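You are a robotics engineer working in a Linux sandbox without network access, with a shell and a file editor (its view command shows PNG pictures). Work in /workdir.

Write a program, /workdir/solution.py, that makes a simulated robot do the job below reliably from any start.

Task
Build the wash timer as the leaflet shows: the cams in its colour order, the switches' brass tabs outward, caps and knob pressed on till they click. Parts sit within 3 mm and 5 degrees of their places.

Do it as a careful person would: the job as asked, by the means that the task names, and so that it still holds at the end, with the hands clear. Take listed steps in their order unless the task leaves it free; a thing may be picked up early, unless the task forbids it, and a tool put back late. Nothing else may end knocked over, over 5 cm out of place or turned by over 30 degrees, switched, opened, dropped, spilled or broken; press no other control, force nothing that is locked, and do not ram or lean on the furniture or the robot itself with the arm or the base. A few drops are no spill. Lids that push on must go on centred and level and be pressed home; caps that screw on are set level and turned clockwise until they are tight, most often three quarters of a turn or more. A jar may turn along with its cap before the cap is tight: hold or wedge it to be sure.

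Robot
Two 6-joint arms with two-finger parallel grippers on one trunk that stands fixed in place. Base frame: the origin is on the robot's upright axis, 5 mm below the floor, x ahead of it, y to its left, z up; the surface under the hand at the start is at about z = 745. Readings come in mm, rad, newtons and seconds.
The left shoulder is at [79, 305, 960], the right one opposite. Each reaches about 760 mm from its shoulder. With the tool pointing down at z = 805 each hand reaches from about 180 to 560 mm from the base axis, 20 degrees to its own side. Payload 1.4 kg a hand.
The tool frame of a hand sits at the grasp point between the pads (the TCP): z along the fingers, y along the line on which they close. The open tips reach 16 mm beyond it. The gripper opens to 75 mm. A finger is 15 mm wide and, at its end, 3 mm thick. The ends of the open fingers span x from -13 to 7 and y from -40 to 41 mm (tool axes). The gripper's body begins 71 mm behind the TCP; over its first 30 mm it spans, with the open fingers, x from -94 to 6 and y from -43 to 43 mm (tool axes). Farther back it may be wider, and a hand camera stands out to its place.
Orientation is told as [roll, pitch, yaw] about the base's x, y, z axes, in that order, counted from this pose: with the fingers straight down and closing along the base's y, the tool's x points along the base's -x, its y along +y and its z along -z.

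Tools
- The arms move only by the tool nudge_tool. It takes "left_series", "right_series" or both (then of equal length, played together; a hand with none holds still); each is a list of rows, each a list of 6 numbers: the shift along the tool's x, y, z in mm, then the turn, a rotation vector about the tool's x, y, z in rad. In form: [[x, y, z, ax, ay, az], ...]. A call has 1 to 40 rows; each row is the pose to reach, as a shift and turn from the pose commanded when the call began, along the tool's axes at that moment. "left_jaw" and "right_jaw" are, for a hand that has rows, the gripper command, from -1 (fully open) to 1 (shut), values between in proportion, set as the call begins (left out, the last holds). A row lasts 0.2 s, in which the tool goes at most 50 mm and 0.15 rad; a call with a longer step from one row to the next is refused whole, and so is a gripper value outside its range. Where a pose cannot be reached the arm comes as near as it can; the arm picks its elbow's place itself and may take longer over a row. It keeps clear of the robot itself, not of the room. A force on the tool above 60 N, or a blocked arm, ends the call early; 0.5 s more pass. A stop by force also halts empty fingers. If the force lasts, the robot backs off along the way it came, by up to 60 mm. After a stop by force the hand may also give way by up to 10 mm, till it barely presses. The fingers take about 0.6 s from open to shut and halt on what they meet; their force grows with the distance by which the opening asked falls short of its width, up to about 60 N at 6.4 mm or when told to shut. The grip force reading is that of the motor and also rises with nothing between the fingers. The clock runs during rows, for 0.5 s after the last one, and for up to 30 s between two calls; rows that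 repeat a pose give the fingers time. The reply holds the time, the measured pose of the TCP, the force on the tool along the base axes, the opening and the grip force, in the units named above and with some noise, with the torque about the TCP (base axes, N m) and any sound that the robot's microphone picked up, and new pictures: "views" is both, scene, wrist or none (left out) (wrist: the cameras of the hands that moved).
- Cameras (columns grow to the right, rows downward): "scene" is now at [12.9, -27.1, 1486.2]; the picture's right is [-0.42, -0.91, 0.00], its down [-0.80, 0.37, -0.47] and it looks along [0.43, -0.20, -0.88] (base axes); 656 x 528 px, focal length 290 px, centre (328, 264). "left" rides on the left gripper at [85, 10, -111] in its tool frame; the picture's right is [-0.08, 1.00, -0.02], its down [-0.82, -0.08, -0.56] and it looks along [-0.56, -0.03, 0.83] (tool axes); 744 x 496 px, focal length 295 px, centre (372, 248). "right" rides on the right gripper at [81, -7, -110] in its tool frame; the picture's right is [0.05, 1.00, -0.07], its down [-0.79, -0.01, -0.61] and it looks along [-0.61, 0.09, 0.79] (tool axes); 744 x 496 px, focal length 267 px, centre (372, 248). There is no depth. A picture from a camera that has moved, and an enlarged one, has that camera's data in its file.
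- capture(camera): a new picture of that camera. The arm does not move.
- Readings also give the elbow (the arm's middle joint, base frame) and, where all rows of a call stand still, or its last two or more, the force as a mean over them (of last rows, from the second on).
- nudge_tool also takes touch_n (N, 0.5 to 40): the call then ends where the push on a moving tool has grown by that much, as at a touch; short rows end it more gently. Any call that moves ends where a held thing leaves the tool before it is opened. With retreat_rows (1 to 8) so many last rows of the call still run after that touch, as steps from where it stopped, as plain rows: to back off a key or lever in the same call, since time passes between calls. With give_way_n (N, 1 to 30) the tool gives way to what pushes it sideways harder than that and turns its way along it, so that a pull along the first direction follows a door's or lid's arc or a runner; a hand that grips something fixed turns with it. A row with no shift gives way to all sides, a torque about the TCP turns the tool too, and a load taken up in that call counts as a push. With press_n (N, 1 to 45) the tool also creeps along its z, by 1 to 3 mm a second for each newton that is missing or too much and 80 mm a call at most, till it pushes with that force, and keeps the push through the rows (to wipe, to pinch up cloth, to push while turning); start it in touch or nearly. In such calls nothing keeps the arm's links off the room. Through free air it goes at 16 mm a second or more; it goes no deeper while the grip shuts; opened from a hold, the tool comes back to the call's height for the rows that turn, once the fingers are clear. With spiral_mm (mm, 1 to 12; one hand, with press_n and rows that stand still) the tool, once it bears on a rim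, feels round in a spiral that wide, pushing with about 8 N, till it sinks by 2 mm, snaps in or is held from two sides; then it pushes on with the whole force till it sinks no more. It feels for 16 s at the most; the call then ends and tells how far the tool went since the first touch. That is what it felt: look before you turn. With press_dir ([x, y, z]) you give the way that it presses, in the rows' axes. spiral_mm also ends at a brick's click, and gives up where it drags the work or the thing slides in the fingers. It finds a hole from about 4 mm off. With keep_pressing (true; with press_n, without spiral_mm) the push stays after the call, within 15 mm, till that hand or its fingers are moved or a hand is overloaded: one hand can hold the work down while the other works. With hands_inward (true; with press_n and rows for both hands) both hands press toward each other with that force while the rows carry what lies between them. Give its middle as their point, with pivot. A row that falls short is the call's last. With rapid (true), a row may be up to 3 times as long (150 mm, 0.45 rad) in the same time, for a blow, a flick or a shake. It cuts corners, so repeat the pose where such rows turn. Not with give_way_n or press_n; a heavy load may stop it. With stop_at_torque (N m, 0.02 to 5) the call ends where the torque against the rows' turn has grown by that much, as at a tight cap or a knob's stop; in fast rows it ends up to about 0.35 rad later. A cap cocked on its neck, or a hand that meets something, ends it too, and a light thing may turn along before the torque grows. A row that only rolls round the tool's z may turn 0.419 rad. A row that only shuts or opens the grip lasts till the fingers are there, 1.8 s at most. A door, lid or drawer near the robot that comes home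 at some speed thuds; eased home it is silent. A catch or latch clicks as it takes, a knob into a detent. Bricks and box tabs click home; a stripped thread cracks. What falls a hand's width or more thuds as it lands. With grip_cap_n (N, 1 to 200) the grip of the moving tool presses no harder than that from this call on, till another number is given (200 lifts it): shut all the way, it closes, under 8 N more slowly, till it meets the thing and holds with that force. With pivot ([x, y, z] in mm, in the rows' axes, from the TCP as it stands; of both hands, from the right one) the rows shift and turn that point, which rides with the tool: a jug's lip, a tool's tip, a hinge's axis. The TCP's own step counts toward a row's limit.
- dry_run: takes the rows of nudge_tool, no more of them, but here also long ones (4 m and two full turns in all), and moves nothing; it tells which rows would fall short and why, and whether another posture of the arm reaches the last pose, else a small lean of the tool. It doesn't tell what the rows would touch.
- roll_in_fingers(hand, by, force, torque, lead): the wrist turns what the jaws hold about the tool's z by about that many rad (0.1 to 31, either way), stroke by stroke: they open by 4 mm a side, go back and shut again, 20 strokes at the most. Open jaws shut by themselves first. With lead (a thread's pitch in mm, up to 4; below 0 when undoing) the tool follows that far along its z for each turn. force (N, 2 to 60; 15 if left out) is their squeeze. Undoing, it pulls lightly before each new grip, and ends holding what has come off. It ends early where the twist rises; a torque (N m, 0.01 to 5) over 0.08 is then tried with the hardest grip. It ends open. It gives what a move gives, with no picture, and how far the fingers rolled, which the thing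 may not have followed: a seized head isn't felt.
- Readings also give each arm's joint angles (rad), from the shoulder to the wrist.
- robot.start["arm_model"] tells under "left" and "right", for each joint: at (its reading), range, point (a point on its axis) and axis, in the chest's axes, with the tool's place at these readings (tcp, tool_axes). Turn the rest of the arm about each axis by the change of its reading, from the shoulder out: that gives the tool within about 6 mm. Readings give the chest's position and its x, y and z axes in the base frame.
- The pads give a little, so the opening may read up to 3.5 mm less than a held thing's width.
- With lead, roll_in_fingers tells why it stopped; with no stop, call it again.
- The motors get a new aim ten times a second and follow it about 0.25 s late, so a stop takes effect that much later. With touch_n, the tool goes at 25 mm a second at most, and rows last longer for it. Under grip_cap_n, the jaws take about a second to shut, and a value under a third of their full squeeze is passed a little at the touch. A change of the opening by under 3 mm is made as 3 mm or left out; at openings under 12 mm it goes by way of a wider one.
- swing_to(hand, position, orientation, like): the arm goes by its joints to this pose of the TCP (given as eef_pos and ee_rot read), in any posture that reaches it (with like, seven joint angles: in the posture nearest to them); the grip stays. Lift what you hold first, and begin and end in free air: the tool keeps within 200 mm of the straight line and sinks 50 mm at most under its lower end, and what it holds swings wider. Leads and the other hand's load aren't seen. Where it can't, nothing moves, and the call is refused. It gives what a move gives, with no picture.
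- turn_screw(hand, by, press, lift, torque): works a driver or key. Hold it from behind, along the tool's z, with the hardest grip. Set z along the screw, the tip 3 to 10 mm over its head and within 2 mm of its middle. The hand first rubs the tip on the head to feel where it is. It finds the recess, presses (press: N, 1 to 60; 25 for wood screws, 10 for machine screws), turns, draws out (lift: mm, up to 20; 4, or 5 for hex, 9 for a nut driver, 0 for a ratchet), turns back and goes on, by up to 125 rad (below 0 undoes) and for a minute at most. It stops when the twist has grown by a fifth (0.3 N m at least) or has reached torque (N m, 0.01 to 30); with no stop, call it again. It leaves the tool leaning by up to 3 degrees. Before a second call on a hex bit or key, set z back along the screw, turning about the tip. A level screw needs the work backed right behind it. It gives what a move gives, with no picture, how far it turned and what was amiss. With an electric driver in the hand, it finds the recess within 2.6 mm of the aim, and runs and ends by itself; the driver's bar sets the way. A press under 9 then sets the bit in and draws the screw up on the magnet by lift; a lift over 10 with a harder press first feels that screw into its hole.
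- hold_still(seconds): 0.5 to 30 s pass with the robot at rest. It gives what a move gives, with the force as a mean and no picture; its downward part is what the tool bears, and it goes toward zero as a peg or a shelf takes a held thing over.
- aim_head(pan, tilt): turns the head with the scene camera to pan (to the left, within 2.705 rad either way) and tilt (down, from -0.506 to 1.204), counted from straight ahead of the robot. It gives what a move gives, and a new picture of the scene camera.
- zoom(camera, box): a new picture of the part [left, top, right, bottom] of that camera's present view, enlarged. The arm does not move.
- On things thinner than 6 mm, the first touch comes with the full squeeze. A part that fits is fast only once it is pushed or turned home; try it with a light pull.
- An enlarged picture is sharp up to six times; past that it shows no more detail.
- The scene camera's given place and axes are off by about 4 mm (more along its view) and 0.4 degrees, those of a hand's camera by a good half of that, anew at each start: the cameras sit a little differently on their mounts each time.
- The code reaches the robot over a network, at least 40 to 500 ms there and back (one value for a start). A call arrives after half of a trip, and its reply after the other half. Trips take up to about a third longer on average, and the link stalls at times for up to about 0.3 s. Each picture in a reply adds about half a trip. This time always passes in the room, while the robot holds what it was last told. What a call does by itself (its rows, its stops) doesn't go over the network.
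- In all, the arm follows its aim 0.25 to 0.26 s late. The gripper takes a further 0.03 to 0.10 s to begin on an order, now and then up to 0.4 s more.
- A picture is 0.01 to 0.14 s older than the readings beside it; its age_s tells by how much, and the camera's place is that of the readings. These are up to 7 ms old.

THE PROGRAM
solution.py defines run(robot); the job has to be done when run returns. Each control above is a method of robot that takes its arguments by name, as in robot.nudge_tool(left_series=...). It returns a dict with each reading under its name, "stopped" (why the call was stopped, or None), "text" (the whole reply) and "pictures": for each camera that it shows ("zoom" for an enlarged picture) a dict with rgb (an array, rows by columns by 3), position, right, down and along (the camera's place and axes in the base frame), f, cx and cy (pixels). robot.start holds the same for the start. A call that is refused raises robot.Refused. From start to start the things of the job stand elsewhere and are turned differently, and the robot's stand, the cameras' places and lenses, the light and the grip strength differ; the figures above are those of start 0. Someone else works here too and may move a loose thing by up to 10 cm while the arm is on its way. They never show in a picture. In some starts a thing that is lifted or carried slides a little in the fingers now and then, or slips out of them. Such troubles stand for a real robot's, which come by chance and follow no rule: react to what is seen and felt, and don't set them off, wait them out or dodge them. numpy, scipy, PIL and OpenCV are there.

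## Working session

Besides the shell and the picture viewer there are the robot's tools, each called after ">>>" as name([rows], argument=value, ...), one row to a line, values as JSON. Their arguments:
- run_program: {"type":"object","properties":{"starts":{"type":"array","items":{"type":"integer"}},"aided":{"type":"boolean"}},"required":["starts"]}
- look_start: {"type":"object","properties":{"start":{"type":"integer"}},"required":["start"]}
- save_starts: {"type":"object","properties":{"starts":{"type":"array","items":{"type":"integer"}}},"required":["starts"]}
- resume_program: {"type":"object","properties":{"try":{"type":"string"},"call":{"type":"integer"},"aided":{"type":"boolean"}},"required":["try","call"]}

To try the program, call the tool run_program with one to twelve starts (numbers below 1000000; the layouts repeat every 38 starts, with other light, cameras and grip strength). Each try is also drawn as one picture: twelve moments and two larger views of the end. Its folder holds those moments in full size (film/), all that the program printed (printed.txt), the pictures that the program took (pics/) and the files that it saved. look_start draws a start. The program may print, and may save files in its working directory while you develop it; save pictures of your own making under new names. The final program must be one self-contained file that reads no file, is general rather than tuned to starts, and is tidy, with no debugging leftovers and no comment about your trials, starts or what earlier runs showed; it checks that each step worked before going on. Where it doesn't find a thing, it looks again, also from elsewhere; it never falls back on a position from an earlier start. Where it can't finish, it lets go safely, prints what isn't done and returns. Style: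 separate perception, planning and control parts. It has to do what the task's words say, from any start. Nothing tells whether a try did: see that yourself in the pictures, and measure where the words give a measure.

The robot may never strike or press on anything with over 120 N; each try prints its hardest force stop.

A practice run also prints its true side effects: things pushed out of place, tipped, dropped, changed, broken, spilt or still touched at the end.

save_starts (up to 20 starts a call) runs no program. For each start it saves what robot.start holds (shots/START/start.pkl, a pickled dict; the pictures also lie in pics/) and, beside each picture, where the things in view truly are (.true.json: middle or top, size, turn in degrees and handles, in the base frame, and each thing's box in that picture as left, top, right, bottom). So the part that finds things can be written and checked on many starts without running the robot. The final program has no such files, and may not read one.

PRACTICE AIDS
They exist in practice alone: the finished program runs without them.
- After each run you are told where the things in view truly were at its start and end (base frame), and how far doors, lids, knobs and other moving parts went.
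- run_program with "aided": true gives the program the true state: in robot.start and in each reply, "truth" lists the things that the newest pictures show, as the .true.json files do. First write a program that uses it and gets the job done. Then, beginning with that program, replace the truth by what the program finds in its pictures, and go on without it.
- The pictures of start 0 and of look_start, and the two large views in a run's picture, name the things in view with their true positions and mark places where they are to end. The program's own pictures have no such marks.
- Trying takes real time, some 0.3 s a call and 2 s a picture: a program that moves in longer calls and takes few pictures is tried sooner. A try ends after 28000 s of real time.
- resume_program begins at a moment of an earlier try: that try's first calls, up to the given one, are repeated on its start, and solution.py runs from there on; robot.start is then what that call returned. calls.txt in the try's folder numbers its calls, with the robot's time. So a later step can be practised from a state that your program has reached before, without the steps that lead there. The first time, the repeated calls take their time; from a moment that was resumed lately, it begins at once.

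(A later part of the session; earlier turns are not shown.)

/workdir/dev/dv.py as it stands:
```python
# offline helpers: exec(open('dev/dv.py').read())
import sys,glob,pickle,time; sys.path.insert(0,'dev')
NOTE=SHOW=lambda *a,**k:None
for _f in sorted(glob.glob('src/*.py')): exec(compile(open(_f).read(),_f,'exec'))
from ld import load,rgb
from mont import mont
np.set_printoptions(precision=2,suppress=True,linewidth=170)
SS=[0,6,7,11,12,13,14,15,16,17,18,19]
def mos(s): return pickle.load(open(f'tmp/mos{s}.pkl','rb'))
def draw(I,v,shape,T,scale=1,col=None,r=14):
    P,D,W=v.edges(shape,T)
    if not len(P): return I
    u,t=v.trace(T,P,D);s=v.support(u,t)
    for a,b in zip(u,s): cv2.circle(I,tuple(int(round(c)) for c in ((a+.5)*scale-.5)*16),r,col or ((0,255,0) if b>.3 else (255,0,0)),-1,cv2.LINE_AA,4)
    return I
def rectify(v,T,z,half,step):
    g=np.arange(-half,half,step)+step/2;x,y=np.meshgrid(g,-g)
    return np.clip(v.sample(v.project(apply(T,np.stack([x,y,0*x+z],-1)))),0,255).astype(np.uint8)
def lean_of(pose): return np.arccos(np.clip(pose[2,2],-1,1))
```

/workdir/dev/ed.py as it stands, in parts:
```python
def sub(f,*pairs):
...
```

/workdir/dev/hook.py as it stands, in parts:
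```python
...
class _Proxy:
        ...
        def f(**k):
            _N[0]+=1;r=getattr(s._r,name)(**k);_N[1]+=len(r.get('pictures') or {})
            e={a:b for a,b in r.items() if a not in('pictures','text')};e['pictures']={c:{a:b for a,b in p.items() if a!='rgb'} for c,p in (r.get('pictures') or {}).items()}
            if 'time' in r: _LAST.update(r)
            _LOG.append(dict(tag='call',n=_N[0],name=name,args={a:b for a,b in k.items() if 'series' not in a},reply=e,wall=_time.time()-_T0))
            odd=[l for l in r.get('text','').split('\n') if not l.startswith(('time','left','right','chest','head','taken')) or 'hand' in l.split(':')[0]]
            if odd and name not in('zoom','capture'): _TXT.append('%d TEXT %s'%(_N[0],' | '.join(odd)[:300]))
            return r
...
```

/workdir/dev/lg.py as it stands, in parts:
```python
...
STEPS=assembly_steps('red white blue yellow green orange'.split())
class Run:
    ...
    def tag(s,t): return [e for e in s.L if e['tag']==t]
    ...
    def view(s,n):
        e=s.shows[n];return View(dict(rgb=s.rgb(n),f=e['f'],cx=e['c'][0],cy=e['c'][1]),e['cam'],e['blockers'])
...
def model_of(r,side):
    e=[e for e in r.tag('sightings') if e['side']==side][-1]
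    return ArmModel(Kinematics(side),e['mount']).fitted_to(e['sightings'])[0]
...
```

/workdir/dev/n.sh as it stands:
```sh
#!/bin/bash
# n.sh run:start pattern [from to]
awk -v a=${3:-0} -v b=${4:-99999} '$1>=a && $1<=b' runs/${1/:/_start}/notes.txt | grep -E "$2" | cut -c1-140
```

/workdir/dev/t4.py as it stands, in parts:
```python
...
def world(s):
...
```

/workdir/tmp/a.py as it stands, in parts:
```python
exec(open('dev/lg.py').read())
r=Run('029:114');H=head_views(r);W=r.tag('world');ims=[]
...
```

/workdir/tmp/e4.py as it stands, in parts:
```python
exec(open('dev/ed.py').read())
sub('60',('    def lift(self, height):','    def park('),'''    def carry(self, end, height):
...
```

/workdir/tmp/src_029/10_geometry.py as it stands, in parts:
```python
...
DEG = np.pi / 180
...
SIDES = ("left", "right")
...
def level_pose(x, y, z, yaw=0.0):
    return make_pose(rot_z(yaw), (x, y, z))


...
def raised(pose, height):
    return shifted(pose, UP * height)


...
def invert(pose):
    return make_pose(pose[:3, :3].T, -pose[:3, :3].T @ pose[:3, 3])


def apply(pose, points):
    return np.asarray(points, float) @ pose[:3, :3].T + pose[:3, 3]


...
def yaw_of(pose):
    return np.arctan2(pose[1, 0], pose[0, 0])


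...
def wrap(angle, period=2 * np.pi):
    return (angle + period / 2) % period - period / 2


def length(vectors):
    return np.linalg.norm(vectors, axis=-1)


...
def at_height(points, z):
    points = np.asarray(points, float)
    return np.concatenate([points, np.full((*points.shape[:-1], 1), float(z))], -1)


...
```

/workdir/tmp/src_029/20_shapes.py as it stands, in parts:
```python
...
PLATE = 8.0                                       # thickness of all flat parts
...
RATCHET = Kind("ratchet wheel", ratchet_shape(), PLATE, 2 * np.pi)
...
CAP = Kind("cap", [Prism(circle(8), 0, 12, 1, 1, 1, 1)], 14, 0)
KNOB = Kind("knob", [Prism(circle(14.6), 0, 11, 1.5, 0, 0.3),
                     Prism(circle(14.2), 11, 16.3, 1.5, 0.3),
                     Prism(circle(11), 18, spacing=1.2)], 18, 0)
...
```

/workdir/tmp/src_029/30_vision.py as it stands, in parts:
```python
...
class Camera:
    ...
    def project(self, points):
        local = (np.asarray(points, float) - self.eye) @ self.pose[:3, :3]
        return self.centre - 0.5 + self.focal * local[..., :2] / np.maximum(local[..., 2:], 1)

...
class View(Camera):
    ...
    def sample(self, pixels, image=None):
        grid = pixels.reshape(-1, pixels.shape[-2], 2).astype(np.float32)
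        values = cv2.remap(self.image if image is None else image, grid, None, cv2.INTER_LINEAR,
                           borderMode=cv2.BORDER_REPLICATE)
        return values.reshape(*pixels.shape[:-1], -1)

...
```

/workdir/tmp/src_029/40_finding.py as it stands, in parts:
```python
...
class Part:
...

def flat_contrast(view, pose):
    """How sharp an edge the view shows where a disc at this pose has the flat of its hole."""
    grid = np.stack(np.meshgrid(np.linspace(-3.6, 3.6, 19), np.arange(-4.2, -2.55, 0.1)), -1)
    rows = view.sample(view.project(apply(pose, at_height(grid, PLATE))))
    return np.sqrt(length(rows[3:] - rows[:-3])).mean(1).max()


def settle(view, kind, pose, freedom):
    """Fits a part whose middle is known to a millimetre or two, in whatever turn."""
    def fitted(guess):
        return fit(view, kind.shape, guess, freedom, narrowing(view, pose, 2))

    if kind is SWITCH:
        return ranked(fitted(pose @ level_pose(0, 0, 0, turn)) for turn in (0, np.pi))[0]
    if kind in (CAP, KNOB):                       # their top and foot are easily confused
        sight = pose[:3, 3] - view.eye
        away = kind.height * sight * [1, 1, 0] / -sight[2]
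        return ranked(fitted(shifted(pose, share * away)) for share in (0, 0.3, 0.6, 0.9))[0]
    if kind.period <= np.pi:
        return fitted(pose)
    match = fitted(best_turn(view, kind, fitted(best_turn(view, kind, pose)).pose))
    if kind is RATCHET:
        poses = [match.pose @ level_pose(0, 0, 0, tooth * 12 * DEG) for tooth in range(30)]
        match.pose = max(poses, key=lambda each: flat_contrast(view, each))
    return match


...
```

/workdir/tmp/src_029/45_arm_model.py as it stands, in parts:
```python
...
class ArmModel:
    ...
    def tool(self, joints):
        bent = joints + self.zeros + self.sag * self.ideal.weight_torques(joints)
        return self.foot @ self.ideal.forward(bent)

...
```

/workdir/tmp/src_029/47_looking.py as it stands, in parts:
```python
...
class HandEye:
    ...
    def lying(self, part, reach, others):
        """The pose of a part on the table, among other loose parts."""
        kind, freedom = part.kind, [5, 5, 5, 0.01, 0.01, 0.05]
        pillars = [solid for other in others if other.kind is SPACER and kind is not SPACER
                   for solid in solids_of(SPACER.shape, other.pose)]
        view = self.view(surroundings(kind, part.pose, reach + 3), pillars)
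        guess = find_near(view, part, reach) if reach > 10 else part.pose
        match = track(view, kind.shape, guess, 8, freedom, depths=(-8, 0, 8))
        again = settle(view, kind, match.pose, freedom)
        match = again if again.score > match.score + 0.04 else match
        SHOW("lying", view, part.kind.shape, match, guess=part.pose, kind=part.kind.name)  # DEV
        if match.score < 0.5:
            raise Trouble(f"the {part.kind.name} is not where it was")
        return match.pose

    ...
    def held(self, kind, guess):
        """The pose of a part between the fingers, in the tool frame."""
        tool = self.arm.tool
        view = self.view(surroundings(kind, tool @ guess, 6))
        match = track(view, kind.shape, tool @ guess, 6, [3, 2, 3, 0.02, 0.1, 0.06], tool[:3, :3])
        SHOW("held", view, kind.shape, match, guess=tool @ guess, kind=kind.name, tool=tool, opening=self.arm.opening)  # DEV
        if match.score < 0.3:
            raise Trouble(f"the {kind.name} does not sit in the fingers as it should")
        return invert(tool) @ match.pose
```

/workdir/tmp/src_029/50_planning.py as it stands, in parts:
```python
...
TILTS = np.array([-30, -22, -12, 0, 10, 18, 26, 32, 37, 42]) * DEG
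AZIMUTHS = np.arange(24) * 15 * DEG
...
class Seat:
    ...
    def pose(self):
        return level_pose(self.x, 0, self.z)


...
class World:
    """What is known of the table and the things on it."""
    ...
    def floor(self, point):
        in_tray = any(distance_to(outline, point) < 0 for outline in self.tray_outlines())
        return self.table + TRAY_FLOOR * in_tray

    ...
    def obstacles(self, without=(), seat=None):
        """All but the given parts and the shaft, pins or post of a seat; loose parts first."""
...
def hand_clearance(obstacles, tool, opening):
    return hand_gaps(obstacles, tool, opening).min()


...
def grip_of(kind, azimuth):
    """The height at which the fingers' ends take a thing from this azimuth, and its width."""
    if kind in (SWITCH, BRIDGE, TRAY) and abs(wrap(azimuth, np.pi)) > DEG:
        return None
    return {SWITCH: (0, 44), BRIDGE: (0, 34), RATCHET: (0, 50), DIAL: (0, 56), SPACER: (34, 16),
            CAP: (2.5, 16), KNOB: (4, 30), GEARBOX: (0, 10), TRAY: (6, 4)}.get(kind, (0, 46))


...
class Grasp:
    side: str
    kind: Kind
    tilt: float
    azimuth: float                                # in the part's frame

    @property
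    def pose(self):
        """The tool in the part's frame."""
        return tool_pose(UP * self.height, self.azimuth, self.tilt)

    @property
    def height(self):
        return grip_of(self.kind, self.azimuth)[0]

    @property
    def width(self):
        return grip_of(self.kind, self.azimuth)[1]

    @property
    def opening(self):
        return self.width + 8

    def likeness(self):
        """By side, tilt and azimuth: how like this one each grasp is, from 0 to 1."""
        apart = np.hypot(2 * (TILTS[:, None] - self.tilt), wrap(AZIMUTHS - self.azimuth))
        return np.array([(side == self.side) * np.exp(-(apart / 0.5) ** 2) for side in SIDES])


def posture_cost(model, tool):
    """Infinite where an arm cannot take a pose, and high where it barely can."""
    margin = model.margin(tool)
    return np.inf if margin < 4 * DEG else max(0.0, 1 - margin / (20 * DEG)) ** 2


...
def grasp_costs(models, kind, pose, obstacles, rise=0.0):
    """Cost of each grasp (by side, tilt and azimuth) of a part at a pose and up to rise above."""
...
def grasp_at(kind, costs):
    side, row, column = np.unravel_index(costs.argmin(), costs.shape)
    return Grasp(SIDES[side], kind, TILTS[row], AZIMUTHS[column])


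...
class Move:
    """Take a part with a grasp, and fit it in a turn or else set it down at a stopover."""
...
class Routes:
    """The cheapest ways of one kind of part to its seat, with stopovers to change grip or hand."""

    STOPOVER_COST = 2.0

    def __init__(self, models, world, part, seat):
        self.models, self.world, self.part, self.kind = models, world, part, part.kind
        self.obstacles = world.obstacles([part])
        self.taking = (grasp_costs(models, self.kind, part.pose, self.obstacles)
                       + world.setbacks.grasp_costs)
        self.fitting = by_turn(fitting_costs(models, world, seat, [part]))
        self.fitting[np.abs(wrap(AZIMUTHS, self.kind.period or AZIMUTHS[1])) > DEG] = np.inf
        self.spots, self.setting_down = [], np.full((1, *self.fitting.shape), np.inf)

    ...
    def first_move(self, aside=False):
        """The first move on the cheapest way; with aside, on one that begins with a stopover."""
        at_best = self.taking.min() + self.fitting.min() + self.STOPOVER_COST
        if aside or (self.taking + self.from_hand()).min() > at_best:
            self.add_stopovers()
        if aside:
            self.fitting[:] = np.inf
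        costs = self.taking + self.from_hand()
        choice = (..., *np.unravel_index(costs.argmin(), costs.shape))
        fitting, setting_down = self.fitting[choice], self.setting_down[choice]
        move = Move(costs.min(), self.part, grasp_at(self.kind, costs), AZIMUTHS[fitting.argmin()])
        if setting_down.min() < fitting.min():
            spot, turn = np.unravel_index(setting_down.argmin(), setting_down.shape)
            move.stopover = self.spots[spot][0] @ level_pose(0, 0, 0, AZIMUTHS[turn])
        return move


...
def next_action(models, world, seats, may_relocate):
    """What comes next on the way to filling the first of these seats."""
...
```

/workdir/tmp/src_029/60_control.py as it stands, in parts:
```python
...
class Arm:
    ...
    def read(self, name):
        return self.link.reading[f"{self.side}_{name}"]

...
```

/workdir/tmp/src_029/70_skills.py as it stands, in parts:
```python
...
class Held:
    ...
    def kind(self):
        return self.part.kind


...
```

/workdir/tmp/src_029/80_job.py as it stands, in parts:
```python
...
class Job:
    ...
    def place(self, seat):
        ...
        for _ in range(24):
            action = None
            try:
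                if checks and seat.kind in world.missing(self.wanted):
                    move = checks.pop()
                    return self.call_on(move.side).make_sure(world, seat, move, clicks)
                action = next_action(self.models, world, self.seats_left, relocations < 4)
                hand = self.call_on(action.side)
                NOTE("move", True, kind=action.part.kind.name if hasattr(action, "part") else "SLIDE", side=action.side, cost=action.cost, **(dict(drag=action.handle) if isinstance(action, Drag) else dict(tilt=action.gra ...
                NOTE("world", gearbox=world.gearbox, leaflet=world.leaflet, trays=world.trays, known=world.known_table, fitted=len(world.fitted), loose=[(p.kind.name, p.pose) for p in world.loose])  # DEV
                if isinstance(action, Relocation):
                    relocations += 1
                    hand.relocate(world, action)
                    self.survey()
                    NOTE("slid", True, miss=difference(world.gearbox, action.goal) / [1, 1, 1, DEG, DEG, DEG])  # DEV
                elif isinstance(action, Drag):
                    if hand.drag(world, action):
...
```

```bash
cd /workdir && cat src/20_shapes.py | sed -n 90,217p
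```

```text
PLATE = 8.0                                       # thickness of all flat parts
DECK, PLINTH = 38.0, 46.0                         # heights on the gearbox
SHAFT_TOP, POST_TOP, PIN_TOP = 123.7, 114.3, 95.7
POST_X, PIN_X, PIN_Y = 88.0, 46.0, 13.0
PILLAR = 58.0
LABEL_FIELDS = [(-39 + 17.25 * k, -38.0) for k in range(6)]
NOTCHES = {                                       # from and to, in degrees round each cam
    "red": [(23.5, 67.5), (203.5, 247.5)],
    "orange": [(63.5, 117.5), (193.5, 212.5), (313.5, 347.5)],
    "yellow": [(133.5, 257.5)],
    "green": [(33.5, 57.5), (163.5, 227.5)],
    "blue": [(3.5, 37.5), (113.5, 147.5), (303.5, 337.5)],
    "white": [(83.5, 187.5)],
}


def gearbox_shape():
    shape = [
        Prism(rectangle(-103.8, -49.3, 103.8, 49.3), 0, DECK - 0.6, 3.8, 0.2, 0.1),
        Prism(flatted(4.95, 3.0), DECK, SHAFT_TOP - 1, 3.2, 0.3, 0.2, 1),
        Prism(flatted(4.2, 2.0), SHAFT_TOP, spacing=1.5, top=0.5),
        Prism(rectangle(34.1, -21.9, 57.6, 21.9), DECK, PLINTH - 0.5, 2.3, 1, 0.5),
        Prism(circle(18, -52, 26), DECK, 48.2, 2.2, 0, 0.5),
        Prism(circle(17, -52, 26), 49.2, spacing=2.2, top=0.5),
        Prism(rectangle(-75.1, -45.6, 75.1, -30.4), DECK + 0.1, spacing=3),
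    ]
    for sign in (-1, 1):
        shape += [Prism(circle(3.96, sign * POST_X), DECK, POST_TOP - 1, 3.2, 0.3, 0.2, 1),
                  Prism(circle(2.85, sign * POST_X), POST_TOP, spacing=1.2),
                  Prism(circle(2.44, PIN_X, sign * PIN_Y), PLINTH, PIN_TOP - 1, 3.2, 0, 0, 1),
                  Prism(circle(1.55, PIN_X, sign * PIN_Y), PIN_TOP, spacing=1)]
        shape += [Prism(circle(3.1, sign * 96, y), DECK + 0.4, top=0.5) for y in (-40, 40)]
    return shape + [Prism(rectangle(x - 7.5, y - 6.05, x + 7.5, y + 6.05), DECK + 0.1,
                          spacing=3.3, top=0.5) for x, y in LABEL_FIELDS]


def keyed_hole():
    return Prism(flatted(5.36, 3.37), PLATE, spacing=0.9)


def cam_shape(notches):
    angles = np.arange(0.5, 360, 2)
    radius = np.full(len(angles), 23.0)
    for start, end in notches:
        inside = (end - start) / 2 - np.abs(wrap(angles - (start + end) / 2, 360))
        radius -= 3 * np.clip(inside / 6 + 0.5, 0, 1)
    return [Prism(polar(radius, angles * DEG), 0, PLATE, 1.5, 1, 0.3), keyed_hole(),
            Prism(rectangle(-0.9, -18, 0.9, -6), PLATE + 0.1, spacing=1.2)]


def ratchet_shape():
    angles = (np.arange(30)[:, None] * 12 + [0.3, 10.5]).ravel() * DEG
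    return [Prism(polar(np.tile([23.0, 25.0], 30), angles), 0, PLATE, 0.9, 1, 0.3), keyed_hole()]


def dial_shape():
    shape = [Prism(circle(28), 0, PLATE, 2, 1, 0.3), keyed_hole(),
             Prism(np.array([[0, -26.5], [3.3, -16.6], [-3.3, -16.6]]), PLATE)]
    for start in (0, 110, 190, 280):
        arc = np.linspace(start, start + 70, 16) * DEG
        shape.append(Prism(np.vstack([polar(25.8, arc), polar(18.2, arc[::-1])]), PLATE, spacing=3))
    return shape


def switch_shape():
    return ([Prism(rectangle(-11.7, -21.9, 11.7, 21.9), 0, PLATE - 0.1, 1.5, 1, 0.3)]
            + [Prism(circle(3.25, 0, y), PLATE, spacing=1) for y in (-PIN_Y, PIN_Y)]
            + [Prism(rectangle(11, y - 3, 20, y + 3), 4.5, spacing=1.5, top=0.3)
               for y in (-14, 0, 14)])


def bridge_shape():
    return [Prism(rectangle(-102, -16.7, 102, 16.7), 0, PLATE, 3, 1, 0.3)] + [
        Prism(circle(radius, x), PLATE, spacing=1)
        for radius, x in ((5.1, -POST_X), (6.2, 0), (5.1, POST_X))]


def leaflet_panel(step):
    """Left, bottom, right and top of a step's panel, from the middle of the leaflet's foot."""
    row, column = divmod(step - 1, 5)
    return -202 + 80.8 * column, 182.7 - 87.3 * row, -121.2 + 80.8 * column, 270 - 87.3 * row


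LEAFLET_LEAN = 60 * DEG
LEAFLET = [Prism(rectangle(-210, 0, 210, 297), 0, spacing=14)] + [
    Prism(rectangle(*leaflet_panel(step)), 0, spacing=14) for step in range(1, 16, 2)]
TRAY_FLOOR, TRAY_RIM = 4.0, 15.5
RIM = Prism(rectangle(-132, -128, 132, 128), 0, TRAY_RIM, 5)
TRAY_PEGS = [circle(4.5, x, 89.5) for x in (-32.5, 22.5)]         # in the tray of the small parts


@dataclass(eq=False)
class Kind:
    """A sort of part. Its frame lies in its underside and is turned as the gearbox once fitted."""

    name: str
    shape: list
    height: float
    period: float                                 # turn after which it is the same; 0 if round

    @property
    def flat(self):
        return self.height == PLATE


GEARBOX = Kind("gearbox", gearbox_shape(), DECK, 2 * np.pi)
TRAY = Kind("tray", [RIM], TRAY_RIM, np.pi)
CAMS = {colour: Kind(f"{colour} cam", cam_shape(notches), PLATE, 2 * np.pi)
        for colour, notches in NOTCHES.items()}
RATCHET = Kind("ratchet wheel", ratchet_shape(), PLATE, 2 * np.pi)
DIAL = Kind("dial", dial_shape(), PLATE, 2 * np.pi)
DISCS = [*CAMS.values(), RATCHET, DIAL]
SWITCH = Kind("switch", switch_shape(), PLATE, 2 * np.pi)
BRIDGE = Kind("bridge", bridge_shape(), PLATE, np.pi)
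SPACER = Kind("pillar", [Prism(circle(8), 0, PILLAR, 1.5, 1, 0.5, 0.5),
                         Prism(circle(4.45), PILLAR, spacing=1)], PILLAR, 0)
CAP = Kind("cap", [Prism(circle(8), 0, 12, 1, 1, 1, 1)], 14, 0)
KNOB = Kind("knob", [Prism(circle(14.6), 0, 11, 1.5, 0, 0.3),
                     Prism(circle(14.2), 11, 16.3, 1.5, 0.3),
                     Prism(circle(11), 18, spacing=1.2)], 18, 0)


def assembly_shape(seats):
    """The gearbox with the parts on it; of these only counts what they hide."""
    return GEARBOX.shape + [Prism(footprint(seat.kind, seat.pose), seat.z,
                                  seat.z + seat.kind.height + 0.5, top=0) for seat in seats]
```

```bash
cd /workdir && cat > tmp/b.py <<'E'
exec(open('dev/lg.py').read())
def fc(view,pose,s=10):
    grid = np.stack(np.meshgrid(np.linspace(-3.8, 3.8, 20), np.arange(-4.1, -2.55, 0.1)), -1)
    rows = view.sample(view.project(apply(pose, at_height(grid, PLATE))))
    face = view.sample(view.project(apply(pose, at_height(grid[:1]-[0,1.5], PLATE))))
    hole=np.tanh((length(rows-face)/s)**2)
    w=np.abs(grid[0,:,0]);w/=w.sum()
    return ((hole[5:]-hole[:-5])@w).max()
V=[]
for d in sorted(glob.glob('runs/02[4-9]_*/log.pkl')):
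    r=Run(d[5:-8].replace('_start',':'))
    for n,e in r.shows.items():
        if e.get('kind')=='ratchet wheel' and e['what'] in('held','lying') and e['score']>.6:
            v=r.view(n);t0=int('029_start90' in d and n>=69)
            P=[e['pose']@level_pose(0,0,0,(t+t0)*12*DEG) for t in (0,-2,-1,1,2)]
            dy=wrap(yaw_of(e['pose'])-yaw_of(e['guess']))/DEG
            V.append((e['what'],d[5:17],n,dy,np.array([[f(v,p) for p in P] for f in (flat_contrast,lambda v,p:fc(v,p,30))])))
pickle.dump(V,open('tmp/b.pkl','wb'))
for what in('lying','held'):
  for name,g in (('edge',lambda a:a[0]),('reg',lambda a:a[1]),('prod',lambda a:a[0]*np.maximum(a[1],0)),('prod2',lambda a:a[0]*(np.maximum(a[1],0)+.1))):
    m=sorted((round(float(g(x[4])[0]/max(1e-3,max(g(x[4])[1:]))),2),x[1][:3]+x[1][9:],x[2]) for x in V if x[0]==what);print(what,name,len(m),m[:6],m[len(m)//2][0])
print(sorted((round(abs(x[3]),1),x[1][:3]+x[1][9:],x[2]) for x in V if x[0]=='held')[-25:])
for x in V:
    if '029_start90' in x[1] or '024_start46' in x[1]: print(x[:3],round(x[3],1),x[4].round(2).tolist())
E
OMP_NUM_THREADS=1 python3 tmp/b.py
```

```text
lying edge 231 [(0.99, '02447/', 44), (1.03, '02447/', 43), (1.05, '02897/', 82), (1.06, '02879/', 51), (1.06, '02879/', 52), (1.07, '02779/', 76)] 1.59
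lying reg 231 [(0.85, '02879/', 51), (1.12, '02779/', 75), (1.23, '02788/', 39), (1.3, '02887/', 52), (1.33, '02661/', 73), (1.35, '02542/', 77)] 2.49
lying prod 231 [(0.9, '02879/', 51), (1.34, '02788/', 39), (1.35, '02779/', 75), (1.45, '02887/', 52), (1.57, '02661/', 73), (1.62, '02879/', 52)] 4.01
lying prod2 231 [(0.93, '02879/', 51), (1.28, '02788/', 39), (1.33, '02779/', 75), (1.38, '02887/', 52), (1.47, '02879/', 52), (1.48, '02661/', 73)] 3.52
held edge 280 [(0.53, '02446/', 69), (0.7, '02883/', 86), (0.96, '02449/', 48), (0.98, '0241/l', 48), (1.01, '02521/', 41), (1.02, '02443/', 91)] 1.53
held reg 280 [(0.4, '02446/', 69), (0.8, '02543/', 75), (0.85, '02784/', 71), (0.85, '02887/', 53), (0.91, '02522/', 55), (0.92, '02793/', 55)] 2.38
held prod 280 [(0.21, '02446/', 69), (0.87, '02543/', 75), (0.88, '02784/', 71), (0.96, '02522/', 55), (1.15, '02793/', 55), (1.15, '02887/', 53)] 3.77
held prod2 280 [(0.24, '02446/', 69), (0.89, '02543/', 75), (0.94, '02784/', 71), (0.97, '02522/', 55), (1.14, '02887/', 53), (1.15, '02521/', 41)] 3.25
[(np.float64(0.3), '02523/', 54), (np.float64(0.3), '02542/', 87), (np.float64(0.3), '02659/', 86), (np.float64(0.3), '02779/', 77), (np.float64(0.3), '02791/', 69), (np.float64(0.3), '02793/', 59), (np.float64(0.3), '02878/', 53), (np.float64(0.3), '02889/', 53), (np.float64(0.4), '02443/', 70), (np.float64(0.4), '02454/', 45), (np.float64(0.4), '02542/', 80), (np.float64(0.4), '02839/', 53), (np.float64(0.4), '02880/', 85), (np.float64(0.4), '02886/', 68), (np.float64(0.4), '029102', 86), (np.float64(0.5), '02448/', 79), (np.float64(0.5), '02642/', 56), (np.float64(0.6), '029101', 54), (np.float64(1.0), '02897/', 101), (np.float64(2.1), '02877/', 91), (np.float64(3.1), '02446/', 69), (np.float64(3.2), '02793/', 55), (np.float64(3.3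), '02990/', 69), (np.float64(3.9), '02878/', 54), (np.float64(5.1), '0248/l', 55)]
('lying', '024_start46/', 66) 0.0 [[11.97, 4.58, 6.41, 7.0, 5.15], [0.97, 0.17, 0.35, 0.38, 0.17]]
('lying', '024_start46/', 67) -0.2 [[12.08, 3.96, 5.05, 4.87, 3.85], [0.98, 0.15, 0.41, 0.38, 0.15]]
('held', '024_start46/', 68) 0.3 [[11.11, 3.85, 5.16, 4.74, 3.53], [0.97, 0.13, 0.41, 0.39, 0.16]]
('held', '024_start46/', 69) -3.1 [[4.19, 3.07, 3.62, 7.89, 3.45], [0.39, 0.1, 0.14, 0.96, 0.36]]
('lying', '024_start46/', 71) 12.0 [[6.5, 3.12, 4.0, 4.22, 3.34], [0.88, 0.17, 0.28, 0.39, 0.15]]
('lying', '024_start46/', 72) 0.0 [[7.19, 3.1, 4.33, 4.53, 3.18], [0.96, 0.14, 0.39, 0.38, 0.14]]
('lying', '024_start46/', 73) -0.1 [[10.29, 3.79, 4.83, 5.09, 4.01], [0.92, 0.12, 0.36, 0.37, 0.14]]
('held', '024_start46/', 74) 0.1 [[6.7, 2.7, 3.53, 2.83, 2.12], [0.98, 0.14, 0.38, 0.42, 0.12]]
('held', '024_start46/', 75) -0.2 [[4.72, 2.61, 3.93, 2.45, 1.89], [0.6, 0.09, 0.36, 0.2, 0.05]]
('held', '024_start46/', 82) -0.0 [[8.21, 4.6, 5.72, 6.1, 5.18], [0.94, 0.24, 0.48, 0.33, 0.15]]
('lying', '029_start90/', 66) 0.5 [[13.53, 4.84, 7.03, 6.56, 4.82], [0.99, 0.16, 0.36, 0.37, 0.17]]
('lying', '029_start90/', 67) -0.1 [[13.76, 4.09, 6.13, 5.73, 3.88], [0.94, 0.16, 0.31, 0.34, 0.15]]
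('held', '029_start90/', 68) -0.1 [[12.1, 3.62, 5.23, 4.68, 3.68], [0.91, 0.14, 0.31, 0.3, 0.16]]
('held', '029_start90/', 69) -3.3 [[3.32, 1.84, 1.95, 3.07, 2.72], [0.27, 0.02, 0.12, 0.07, 0.06]]
('held', '029_start90/', 77) 0.2 [[8.79, 6.15, 7.13, 5.38, 3.67], [0.96, 0.13, 0.32, 0.38, 0.14]]
```

```bash
cd /workdir && cat > tmp/e.py <<'E'
exec(open('dev/ed.py').read())
sub('40', ('def flat_contrast(view, pose):','def settle('), '''def flat_contrast(view, pose):
    """How clearly the view shows a disc's face ending where this pose has the flat of its hole."""
    along, across = np.linspace(-3.8, 3.8, 20), [-5.6, *np.arange(-4.2, -2.55, 0.1)]
    grid = at_height(np.stack(np.meshgrid(along, across), -1), PLATE)
    face, rows = np.split(view.sample(view.project(apply(pose, grid))), [1])
    sharpness = np.sqrt(length(rows[3:] - rows[:-3])).mean(1).max()
    in_hole = np.tanh((length(rows - face) / 30) ** 2)
    return sharpness * np.average(in_hole[5:] - in_hole[:-5], 1, np.abs(along)).max()


def true_turn(view, pose, teeth, trust=1.0):
    """The ratchet wheel's pose, turned by up to so many teeth if its hole speaks for that."""
    poses = {k: pose @ level_pose(0, 0, 0, k * 12 * DEG) for k in range(-teeth, teeth + 1)}
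    return poses[max(poses, key=lambda k: flat_contrast(view, poses[k]) * (1 if k else trust))]


''',
'''        poses = [match.pose @ level_pose(0, 0, 0, tooth * 12 * DEG) for tooth in range(30)]
        match.pose = max(poses, key=lambda each: flat_contrast(view, each))
''','''        match.pose = true_turn(view, match.pose, 15)
''')
sub('47','''[3, 2, 3, 0.02, 0.1, 0.06], tool[:3, :3])
''','''[3, 2, 3, 0.02, 0.1, 0.06], tool[:3, :3])
        if kind is RATCHET:
            match.pose = true_turn(view, match.pose, 2, trust=1.5)
''')
E
cat dev/ed.py; python3 tmp/e.py; sed -n 86,122p src/40_finding.py; cat dev/dv.py
cat > tmp/b.py <<'E'
exec(open('dev/lg.py').read())
N=Counter()
for d in sorted(glob.glob('runs/02[4-9]_*/log.pkl')):
    r=Run(d[5:-8].replace('_start',':'))
    for n,e in r.shows.items():
        if e.get('kind')=='ratchet wheel' and e['what'] in('held','lying') and e['score']>.5:
            v=r.view(n);N[e['what']]+=1
            p=true_turn(v,e['pose'],15) if e['what']=='lying' else true_turn(v,e['pose'],2,1.5)
            dy=wrap(yaw_of(p)-yaw_of(e['pose']))/DEG
            if abs(dy)>1: print(d,n,e['what'],round(dy),round(e['score'],2))
print(N)
E
OMP_NUM_THREADS=1 python3 tmp/b.py
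```

```text
def sub(f,*pairs):
    import glob
    f=glob.glob(f'/workdir/src/{f}*')[0];s=open(f).read()
    for a,b in zip(pairs[::2],pairs[1::2]):
        if isinstance(a,tuple):
            i=s.index(a[0]);j=s.index(a[1],i) if a[1] else len(s);s=s[:i]+b+s[j:]
        else:
            assert a in s,(f,a);s=s.replace(a,b)
    open(f,'w').write(s)
    return [*np.geomspace(reach, 2, 2 + int(np.log2(reach / 2) * 1.3)), 2]


def flat_contrast(view, pose):
    """How clearly the view shows a disc's face ending where this pose has the flat of its hole."""
    along, across = np.linspace(-3.8, 3.8, 20), [-5.6, *np.arange(-4.2, -2.55, 0.1)]
    grid = at_height(np.stack(np.meshgrid(along, across), -1), PLATE)
    face, rows = np.split(view.sample(view.project(apply(pose, grid))), [1])
    sharpness = np.sqrt(length(rows[3:] - rows[:-3])).mean(1).max()
    in_hole = np.tanh((length(rows - face) / 30) ** 2)
    return sharpness * np.average(in_hole[5:] - in_hole[:-5], 1, np.abs(along)).max()


def true_turn(view, pose, teeth, trust=1.0):
    """The ratchet wheel's pose, turned by up to so many teeth if its hole speaks for that."""
    poses = {k: pose @ level_pose(0, 0, 0, k * 12 * DEG) for k in range(-teeth, teeth + 1)}
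    return poses[max(poses, key=lambda k: flat_contrast(view, poses[k]) * (1 if k else trust))]


def settle(view, kind, pose, freedom):
    """Fits a part whose middle is known to a millimetre or two, in whatever turn."""
    def fitted(guess):
        return fit(view, kind.shape, guess, freedom, narrowing(view, pose, 2))

    if kind is SWITCH:
        return ranked(fitted(pose @ level_pose(0, 0, 0, turn)) for turn in (0, np.pi))[0]
    if kind in (CAP, KNOB):                       # their top and foot are easily confused
        sight = pose[:3, 3] - view.eye
        away = kind.height * sight * [1, 1, 0] / -sight[2]
        return ranked(fitted(shifted(pose, share * away)) for share in (0, 0.3, 0.6, 0.9))[0]
    if kind.period <= np.pi:
        return fitted(pose)
    match = fitted(best_turn(view, kind, fitted(best_turn(view, kind, pose)).pose))
    if kind is RATCHET:
        match.pose = true_turn(view, match.pose, 15)
    return match

# offline helpers: exec(open('dev/dv.py').read())
import sys,glob,pickle,time; sys.path.insert(0,'dev')
NOTE=SHOW=lambda *a,**k:None
for _f in sorted(glob.glob('src/*.py')): exec(compile(open(_f).read(),_f,'exec'))
from ld import load,rgb
from mont import mont
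np.set_printoptions(precision=2,suppress=True,linewidth=170)
SS=[0,6,7,11,12,13,14,15,16,17,18,19]
def mos(s): return pickle.load(open(f'tmp/mos{s}.pkl','rb'))
def draw(I,v,shape,T,scale=1,col=None,r=14):
    P,D,W=v.edges(shape,T)
    if not len(P): return I
    u,t=v.trace(T,P,D);s=v.support(u,t)
    for a,b in zip(u,s): cv2.circle(I,tuple(int(round(c)) for c in ((a+.5)*scale-.5)*16),r,col or ((0,255,0) if b>.3 else (255,0,0)),-1,cv2.LINE_AA,4)
    return I
def rectify(v,T,z,half,step):
    g=np.arange(-half,half,step)+step/2;x,y=np.meshgrid(g,-g)
    return np.clip(v.sample(v.project(apply(T,np.stack([x,y,0*x+z],-1)))),0,255).astype(np.uint8)
def lean_of(pose): return np.arccos(np.clip(pose[2,2],-1,1))
runs/024_start46/log.pkl 69 held 12 0.92
runs/028_start79/log.pkl 51 lying 12 0.83
runs/029_start90/log.pkl 69 held 12 0.92
runs/029_start90/log.pkl 77 held 12 0.88
Counter({'held': 280, 'lying': 231})
```

```bash
cd /workdir && cat > tmp/e.py <<'E'
exec(open('dev/ed.py').read())
sub('40','def true_turn(view, pose, teeth, trust=1.0):','def true_turn(view, pose, teeth=2, trust=1.4):','true_turn(view, match.pose, 15)','true_turn(view, match.pose, teeth=15, trust=1)')
sub('47','true_turn(view, match.pose, 2, trust=1.5)','true_turn(view, match.pose)',
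'''        match = again if again.score > match.score + 0.04 else match
''','''        match = again if again.score > match.score + 0.04 else match
        if kind is RATCHET:
            match.pose = true_turn(view, match.pose)
''')
E
python3 tmp/e.py
cat > tmp/c.py <<'E'
exec(open('dev/lg.py').read())
r=Run('029:114')
W=r.tag('world')
for e in W[-3:]:
    print(e['fitted'],[(n,p[:3,3].round()) for n,p in e['loose']],[(t[:3,3].round(),round(yaw_of(t)/DEG)) for t in e['trays']])
E
python3 tmp/c.py; dev/n.sh 029:114 . | tail -22 | cut -c1-260
```

```text
15 [('bridge', array([ 565., -533.,  750.])), ('cap', array([ 310., -507.,  746.])), ('cap', array([ 257., -480.,  746.])), ('dial', array([551., -61., 750.])), ('knob', array([ 495., -592.,  750.]))] [(array([ 466., -523.,  746.]), -15), (array([592.,  29., 746.]), -17)]
15 [('bridge', array([ 547., -520.,  750.])), ('cap', array([ 258., -480.,  746.])), ('dial', array([551., -61., 750.])), ('knob', array([ 486., -588.,  750.])), ('cap', array([ 308., -507.,  746.]))] [(array([ 452., -518.,  746.]), -12), (array([592.,  29., 746.]), -17)]
16 [('cap', array([ 257., -480.,  746.])), ('dial', array([551., -61., 750.])), ('knob', array([ 486., -587.,  750.])), ('cap', array([ 307., -507.,  746.]))] [(array([ 453., -519.,  746.]), -12), (array([592.,  29., 746.]), -17)]
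1136 lowered at=[-0.63 -1.14 0.77 0.37 0.75 0.74]
1139   (gearbox pic 655 score 0.88)
1140   (seated pic 656 score 1.00)
1140 seated kind=cap score=1.00 at=[-0.01 -0.05 -0.20 0.09 0.07 -0.35]
1155 survey g=0.72 n=3 of=3 trays=[453.0 -519.0 -11.5 591.6 29.2 -16.5] low=[(0.82, 'cap')]
1155 trouble what=the cap is out of reach
1168 survey g=0.71 n=3 of=3 trays=[453.0 -519.0 -11.5 591.6 29.2 -16.5] low=[(0.88, 'cap')]
1168 trouble what=the cap is out of reach
1181 survey g=0.72 n=3 of=3 trays=[453.0 -519.0 -11.5 591.6 29.2 -16.5] low=[(0.83, 'cap')]
1181 trouble what=the cap is out of reach
1194 survey g=0.72 n=3 of=3 trays=[453.0 -519.0 -11.5 591.6 29.2 -16.5] low=[(0.83, 'cap')]
1194 trouble what=the cap is out of reach
1207 survey g=0.72 n=3 of=3 trays=[453.0 -519.0 -11.5 591.6 29.2 -16.5] low=[(0.84, 'cap')]
1207 trouble what=the cap is out of reach
1220 survey g=0.73 n=3 of=3 trays=[453.0 -519.0 -11.5 591.6 29.2 -16.5] low=[(0.83, 'cap')]
1220 trouble what=the cap is out of reach
1233 survey g=0.72 n=3 of=3 trays=[453.0 -519.0 -11.5 591.6 29.2 -16.5] low=[(0.85, 'cap')]
1233 trouble what=the cap is out of reach
1246 survey g=0.72 n=3 of=3 trays=[453.0 -519.0 -11.5 591.6 29.2 -16.5] low=[(0.84, 'cap')]
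1246 trouble what=the cap is out of reach
1259 survey g=0.71 n=3 of=3 trays=[453.0 -519.0 -11.5 591.6 29.2 -16.5] low=[(0.83, 'cap')]
1259 trouble what=the cap is out of reach
```

```bash
cd /workdir && cat >> dev/lg.py <<'E'
def world_of(e):
    w=World(e['gearbox'],e['leaflet'],list(e['trays']),[Part(K[n],p,1) for n,p in e['loose']],STEPS[:e['fitted']]);w.known_table=e['known'];return w
E
cat > tmp/c.py <<'E'
exec(open('dev/lg.py').read())
r=Run('029:114')
w=world_of(r.tag('world')[-1]);M={s:model_of(r,s) for s in SIDES}
w.loose.pop(0);w.fitted.append(STEPS[16]);p=w.loose[-1]
print(invert(w.trays[0])@p.pose)
o=w.obstacles([p])
for t in TILTS:
    print('%4d'%round(t/DEG),' '.join('%s%4.1f/%4.1f'%(' ' if posture_cost(M['right'],p.pose@Grasp('',CAP,t,a).pose)<9 else 'x',hand_clearance(o,raised(p.pose@Grasp('',CAP,t,a).pose,3),24),hand_clearance(o,raised(p.pose@Grasp('',CAP,t,a).pose,3),16)) for a in AZIMUTHS[[0,1,4,5,6,9,10,11,12,13,17,22,23]]))
E
python3 tmp/c.py; grep -n "down miss\|taken" runs/029_start114/notes.txt | tail -4 | cut -c1-200
```

```text
[[   0.98   -0.19    0.   -145.15]
 [   0.19    0.98    0.    -17.34]
 [   0.      0.      1.      0.  ]
 [   0.      0.      0.      1.  ]]
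 -30  -2.3/-2.3  -2.2/-2.5  -2.0/-3.7  -2.9/-3.7  -2.7/-1.5 x-5.7/-5.7 x-16.8/-16.8 x-15.5/-15.5 x-1.2/-0.5  -1.8/-1.6  -1.5/-3.5  -2.9/-2.7  -2.3/-2.6
 -22  -2.2/-2.3  -2.2/-2.2  -1.9/-2.4  -2.6/-2.6 x-2.4/-1.8 x-2.0/-2.0 x-2.0/-1.1 x 0.9/ 1.2 x-0.8/ 0.0  -1.9/-2.0  -1.6/-2.0  -2.6/-2.6  -2.2/-2.1
 -12  -1.7/-2.0  -2.3/-2.5  -2.1/-2.4  -2.5/-2.3 x-2.3/-1.7 x-2.0/-2.0 x-1.6/-0.3 x 2.0/ 2.2 x 0.2/ 1.0 x-1.6/-1.3  -1.6/-1.5  -2.1/-2.0  -2.2/-2.3
   0  -2.0/-1.4  -1.9/-2.0  -2.3/-2.1  -2.3/-2.2 x-2.4/-2.1 x-1.9/-1.8 x-1.2/-0.7 x 1.7/ 1.9 x-0.2/ 0.6 x-2.1/-0.9  -1.7/-1.4  -2.3/-2.2  -2.3/-2.3
  10  -2.2/-2.0  -1.7/-1.9  -2.3/-2.2 x-2.0/-1.6 x-2.3/-2.0 x-2.0/-1.3 x-1.0/-0.9 x 1.6/ 1.9 x-0.3/ 0.5 x-2.1/-1.0  -1.7/-1.4  -1.7/-2.1  -2.0/-1.7
  18  -1.8/-2.0  -2.0/-1.6  -2.2/-1.9 x-1.8/-1.2 x-2.2/-1.9 x-1.7/-1.5 x-1.5/-0.8 x 1.6/ 1.8 x-0.2/ 0.5 x-1.6/-1.5  -1.6/-1.5  -1.9/-1.9  -1.5/-1.2
  26  -1.3/-1.9  -1.8/-1.8  -2.3/-1.7 x-1.6/-1.2 x-2.2/-2.2 x-2.2/-2.2 x-2.0/-0.7 x 0.9/ 0.9 x-0.1/ 0.6 x-1.8/-1.8  -2.0/-2.2  -3.7/-3.7  -2.1/-2.1
  32  -1.2/-1.8  -1.8/-1.6  -2.4/-1.7 x-1.6/-1.2 x-2.6/-2.3 x-2.5/-2.6 x-2.0/-0.7 x 0.0/ 0.0 x-0.1/ 0.0 x-1.8/-1.7  -2.0/-2.2  -8.5/-8.5  -3.6/-3.6
  37  -1.0/-0.7  -1.8/-1.8 x-2.3/-1.7 x-1.5/-1.2 x-2.5/-2.3 x-2.6/-2.5 x-2.2/-0.9 x-0.8/-0.8 x-0.8/-0.8 x-1.8/-1.9  -2.0/-2.3  -11.7/-11.7  -4.6/-4.6
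  42  -0.4/ 0.4  -1.6/-1.4 x-2.4/-1.5 x-1.4/-1.7 x-2.4/-2.2 x-2.3/-2.0 x-2.6/-1.7 x-1.7/-1.7 x-1.7/-1.7 x-2.3/-2.4  -2.0/-2.3  -15.5/-15.5  -5.8/-5.8
572:1071 down miss=[1.61 0.38 1.62 -0.24 -0.05 0.23]
574:1074 taken w=33.60 d=[-0.26 0.23 -1.69 -0.10 -0.18 0.06]
600:1114 down miss=[-0.36 1.81 -0.42 0.27 0.09 0.14]
602:1117 taken w=15.10 d=[-0.29 0.36 -0.21 -0.15 -0.03 -0.36]
```

```bash
cd /workdir && cat > tmp/c.py <<'E'
exec(open('dev/lg.py').read())
r=Run('029:114')
w=world_of(r.tag('world')[-1]);M={s:model_of(r,s) for s in SIDES}
w.loose.pop(0);w.fitted.append(STEPS[16]);p=w.loose[-1]
o=w.obstacles([p])
for lift in (0,3,4,5,6):
    c=grasp_costs(M,CAP,raised(p.pose,lift),o);g=grasp_at(CAP,c);print(lift,c.min(),g.side,g.tilt/DEG,g.azimuth/DEG)
# map round the tray
T=w.trays[0]
for kind,rad in((CAP,8),(KNOB,15)):
  for lift in (0,5):
    print(kind.name,lift)
    for y in (-136-rad,-124+rad,-110+rad,-60,0,60,110-rad,124-rad,136+rad):
        print('%5d'%y,' '.join('%5.1f'%grasp_costs(M,kind,raised(level_pose(*apply(T,[x,y,0])[:2],w.floor(apply(T,[x,y,0]))),lift),w.obstacles(w.loose)).min() for x in (-152-rad,-142-rad,-137-rad,-133-rad,-128+rad,-120+rad,-60,0,60,110-rad,120-rad,128-rad)))
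E
OMP_NUM_THREADS=1 python3 tmp/c.py
```

```text
0 inf left -29.999999999999996 0.0
3 1.5890041016844116 right 42.0 0.0
4 1.5890041016844116 right 42.0 0.0
5 1.3452171420497323 right 42.0 0.0
6 0.948804541810118 right 42.0 0.0
cap 0
 -144   0.0   0.0   0.0   0.0   0.0   0.0   0.0   0.1   1.1   inf   inf   inf
 -116   0.0   0.5   inf   inf   inf   1.3   1.2   1.2   1.2   2.2   2.3   inf
 -102   0.0   0.5   inf   inf   0.4   0.0   0.0   0.0   0.1   0.3   0.4   1.2
  -60   0.0   0.5   inf   inf   0.4   0.0   0.0   0.0   0.1   0.3   0.3   1.2
    0   0.0   1.1   inf   inf   0.4   0.0   0.0   0.0   0.0   0.1   0.3   1.2
   60   0.0   4.3   inf   inf   0.4   0.0   0.0   0.0   0.0   0.1   0.3   1.2
  102   0.0   4.7   inf   inf   0.5   0.0   0.0   0.0   0.0   0.1   0.3   1.2
  116   0.0   4.6   inf   inf   inf   1.9   0.8   0.4   0.4   1.1   1.6   inf
  144   0.0   0.1   0.6   0.6   0.9   0.9   0.9   0.1   0.0   0.4   0.8   2.2
cap 5
 -144   0.0   0.0   0.0   0.0   0.0   0.0   0.0   0.0   0.5   1.0   1.3   1.5
 -116   0.0   0.1   0.8   1.8   4.7   0.3   0.3   0.3   0.4   0.7   1.0   7.0
 -102   0.0   0.1   0.8   1.8   0.1   0.0   0.0   0.0   0.1   0.3   0.3   0.4
  -60   0.0   0.1   0.8   1.8   0.1   0.0   0.0   0.0   0.1   0.3   0.3   0.3
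    0   0.0   0.5   1.3   inf   0.1   0.0   0.0   0.0   0.0   0.1   0.2   0.3
   60   0.0   1.0   5.1   inf   0.1   0.0   0.0   0.0   0.0   0.1   0.1   0.3
  102   0.0   0.5   2.1   inf   0.1   0.0   0.0   0.0   0.0   0.1   0.1   0.3
  116   0.0   0.5   2.1   inf   4.7   0.4   0.3   0.1   0.1   0.4   0.8   4.7
  144   0.0   0.0   0.2   0.2   0.4   0.4   0.5   0.0   0.0   0.3   0.5   0.8
knob 0
 -151   0.0   0.0   0.0   0.0   0.0   0.0   0.0   0.0   0.3   0.8   1.0   1.3
 -109   0.0   0.1   0.4   1.3   inf   0.6   0.1   0.1   0.4   0.6   1.1   inf
  -95   0.0   0.1   0.4   1.3   0.0   0.0   0.0   0.0   0.1   0.3   0.3   0.4
  -60   0.0   0.1   0.4   1.3   0.0   0.0   0.0   0.0   0.1   0.3   0.3   0.3
    0   0.0   0.1   0.7   2.1   0.0   0.0   0.0   0.0   0.0   0.1   0.1   0.2
   60   0.0   1.1   1.1   inf   0.0   0.0   0.0   0.0   0.0   0.1   0.1   0.1
   95   0.0   0.5   1.2   inf   0.0   0.0   0.0   0.0   0.0   0.1   0.1   0.1
  109   0.0   0.5   1.1   inf   inf   0.8   0.1   0.0   0.0   0.1   0.9   inf
  151   0.0   0.0   0.0   0.1   0.5   0.4   0.6   0.0   0.0   0.1   0.2   0.4
knob 5
 -151   0.0   0.0   0.0   0.0   0.0   0.0   0.0   0.0   0.3   0.5   0.7   0.7
 -109   0.0   0.0   0.1   0.3   0.9   0.2   0.0   0.0   0.2   0.4   0.4   1.3
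  -95   0.0   0.0   0.1   0.3   0.0   0.0   0.0   0.0   0.1   0.3   0.3   0.3
  -60   0.0   0.0   0.1   0.3   0.0   0.0   0.0   0.0   0.1   0.3   0.3   0.3
    0   0.0   0.0   0.2   0.4   0.0   0.0   0.0   0.0   0.0   0.1   0.1   0.2
   60   0.0   0.2   0.3   0.6   0.0   0.0   0.0   0.0   0.0   0.1   0.1   0.1
   95   0.0   0.2   0.4   0.7   0.0   0.0   0.0   0.0   0.0   0.1   0.1   0.1
  109   0.0   0.2   0.5   0.7   0.9   0.2   0.0   0.0   0.0   0.1   0.2   1.0
  151   0.0   0.0   0.0   0.0   0.2   0.2   0.5   0.0   0.0   0.1   0.2   0.3
```

```bash
cd /workdir && cat > tmp/e.py <<'E'
exec(open('dev/ed.py').read())
sub('50','''    azimuth: float                                # in the part's frame
''','''    azimuth: float                                # in the part's frame
    lift: float = 0.0                             # above the usual height
''','return grip_of(self.kind, self.azimuth)[0]','return grip_of(self.kind, self.azimuth)[0] + self.lift',
'''    STOPOVER_COST = 2.0
''','''    STOPOVER_COST = 2.0
    HIGH_GRIP = 5.0                               # gets a cap or the knob away from a tray's rim
''',
'''        self.taking = (grasp_costs(models, self.kind, part.pose, self.obstacles)
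                       + world.setbacks.grasp_costs)
''','''        takings = {lift: grasp_costs(models, self.kind, raised(part.pose, lift), self.obstacles)
                   + lift / 2 for lift in sorted({0, self.HIGH_GRIP * seat.clicks})}
        self.lift = min(takings, key=lambda lift: takings[lift].min())
        self.taking = takings[self.lift] + world.setbacks.grasp_costs
''',
'''        at_best = self.taking.min() + self.fitting.min() + self.STOPOVER_COST
''','''        aside = aside or self.lift > 0
        at_best = self.taking.min() + self.fitting.min() + self.STOPOVER_COST
''',
'''        move = Move(costs.min(), self.part, grasp_at(self.kind, costs), AZIMUTHS[fitting.argmin()])
''','''        grasp = replace(grasp_at(self.kind, costs), lift=self.lift)
        move = Move(costs.min(), self.part, grasp, AZIMUTHS[fitting.argmin()])
''')
sub('80','dict(tilt=action.grasp.tilt / DEG, stop=','dict(tilt=action.grasp.tilt / DEG, lift=action.grasp.lift, stop=')
E
python3 tmp/e.py
cat > tmp/c.py <<'E'
exec(open('dev/lg.py').read())
r=Run('029:114')
w=world_of(r.tag('world')[-1]);M={s:model_of(r,s) for s in SIDES}
for k in range(2):
    m=next_action(M,w,STEPS[len(w.fitted):],True);print(m.cost,m.part.place,m.grasp.side,m.grasp.tilt/DEG,m.grasp.lift,None if m.stopover is None else m.stopover[:3,3])
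    w.loose.pop(0);w.fitted.append(STEPS[16])
E
OMP_NUM_THREADS=1 python3 tmp/c.py; (OMP_NUM_THREADS=1 python3 dev/t4.py 0 21 200 203 205 > tmp/t4a.txt 2>&1 & OMP_NUM_THREADS=1 python3 dev/t4.py 3 2 201 202 204 > tmp/t4b.txt 2>&1; wait); cat tmp/t4a.txt tmp/t4b.txt; python3 dev/lint.py | grep UNDEF
```

```text
0.022220627755137064 [ 257.5  -480.48  745.68] right 10.0 0 None
6.680023026354899 [ 307.29 -506.98  745.68] right 42.0 5.0 [395.     5.   745.68]
0 28 gre:(dl130 t42)L-30R10 bri:(dr30 t30)R0
21 14 swi:(dr30 t30)R0 swi:(dr30 t37)R0 swi:(dr70 t37)R-12R0
200 19 red:(dr130 t50)L32R0 gre:(dl130 t42)L42R10 bri:(dr50 t30)R26R10
203 26 bri:(dr50 t30)R37R10
205 36 rat:(SLIDEr 90 -45 t26)L26R10 swi:(dr130 t42)(dr90 t30)R18 bri:[capR26][capR26](dr190 t50)[knoR18](dr50 t42)(dr50 t34)(dr70 t30)R0
3 10 bri:(dr50 t30)R-22R10
2 28 swi:[pilR10]R10 bri:(dr29 t30)R0
201 28 
202 18 swi:(dr30 t30)R10 bri:(dr30 t30)R10
204 49 rat:(SLIDEl 90 45 t26)L10 swi:(dr30 t30)R26L10
UNDEFINED top k
UNDEFINED top step
UNDEFINED top x
UNDEFINED top colour
UNDEFINED top notches
```

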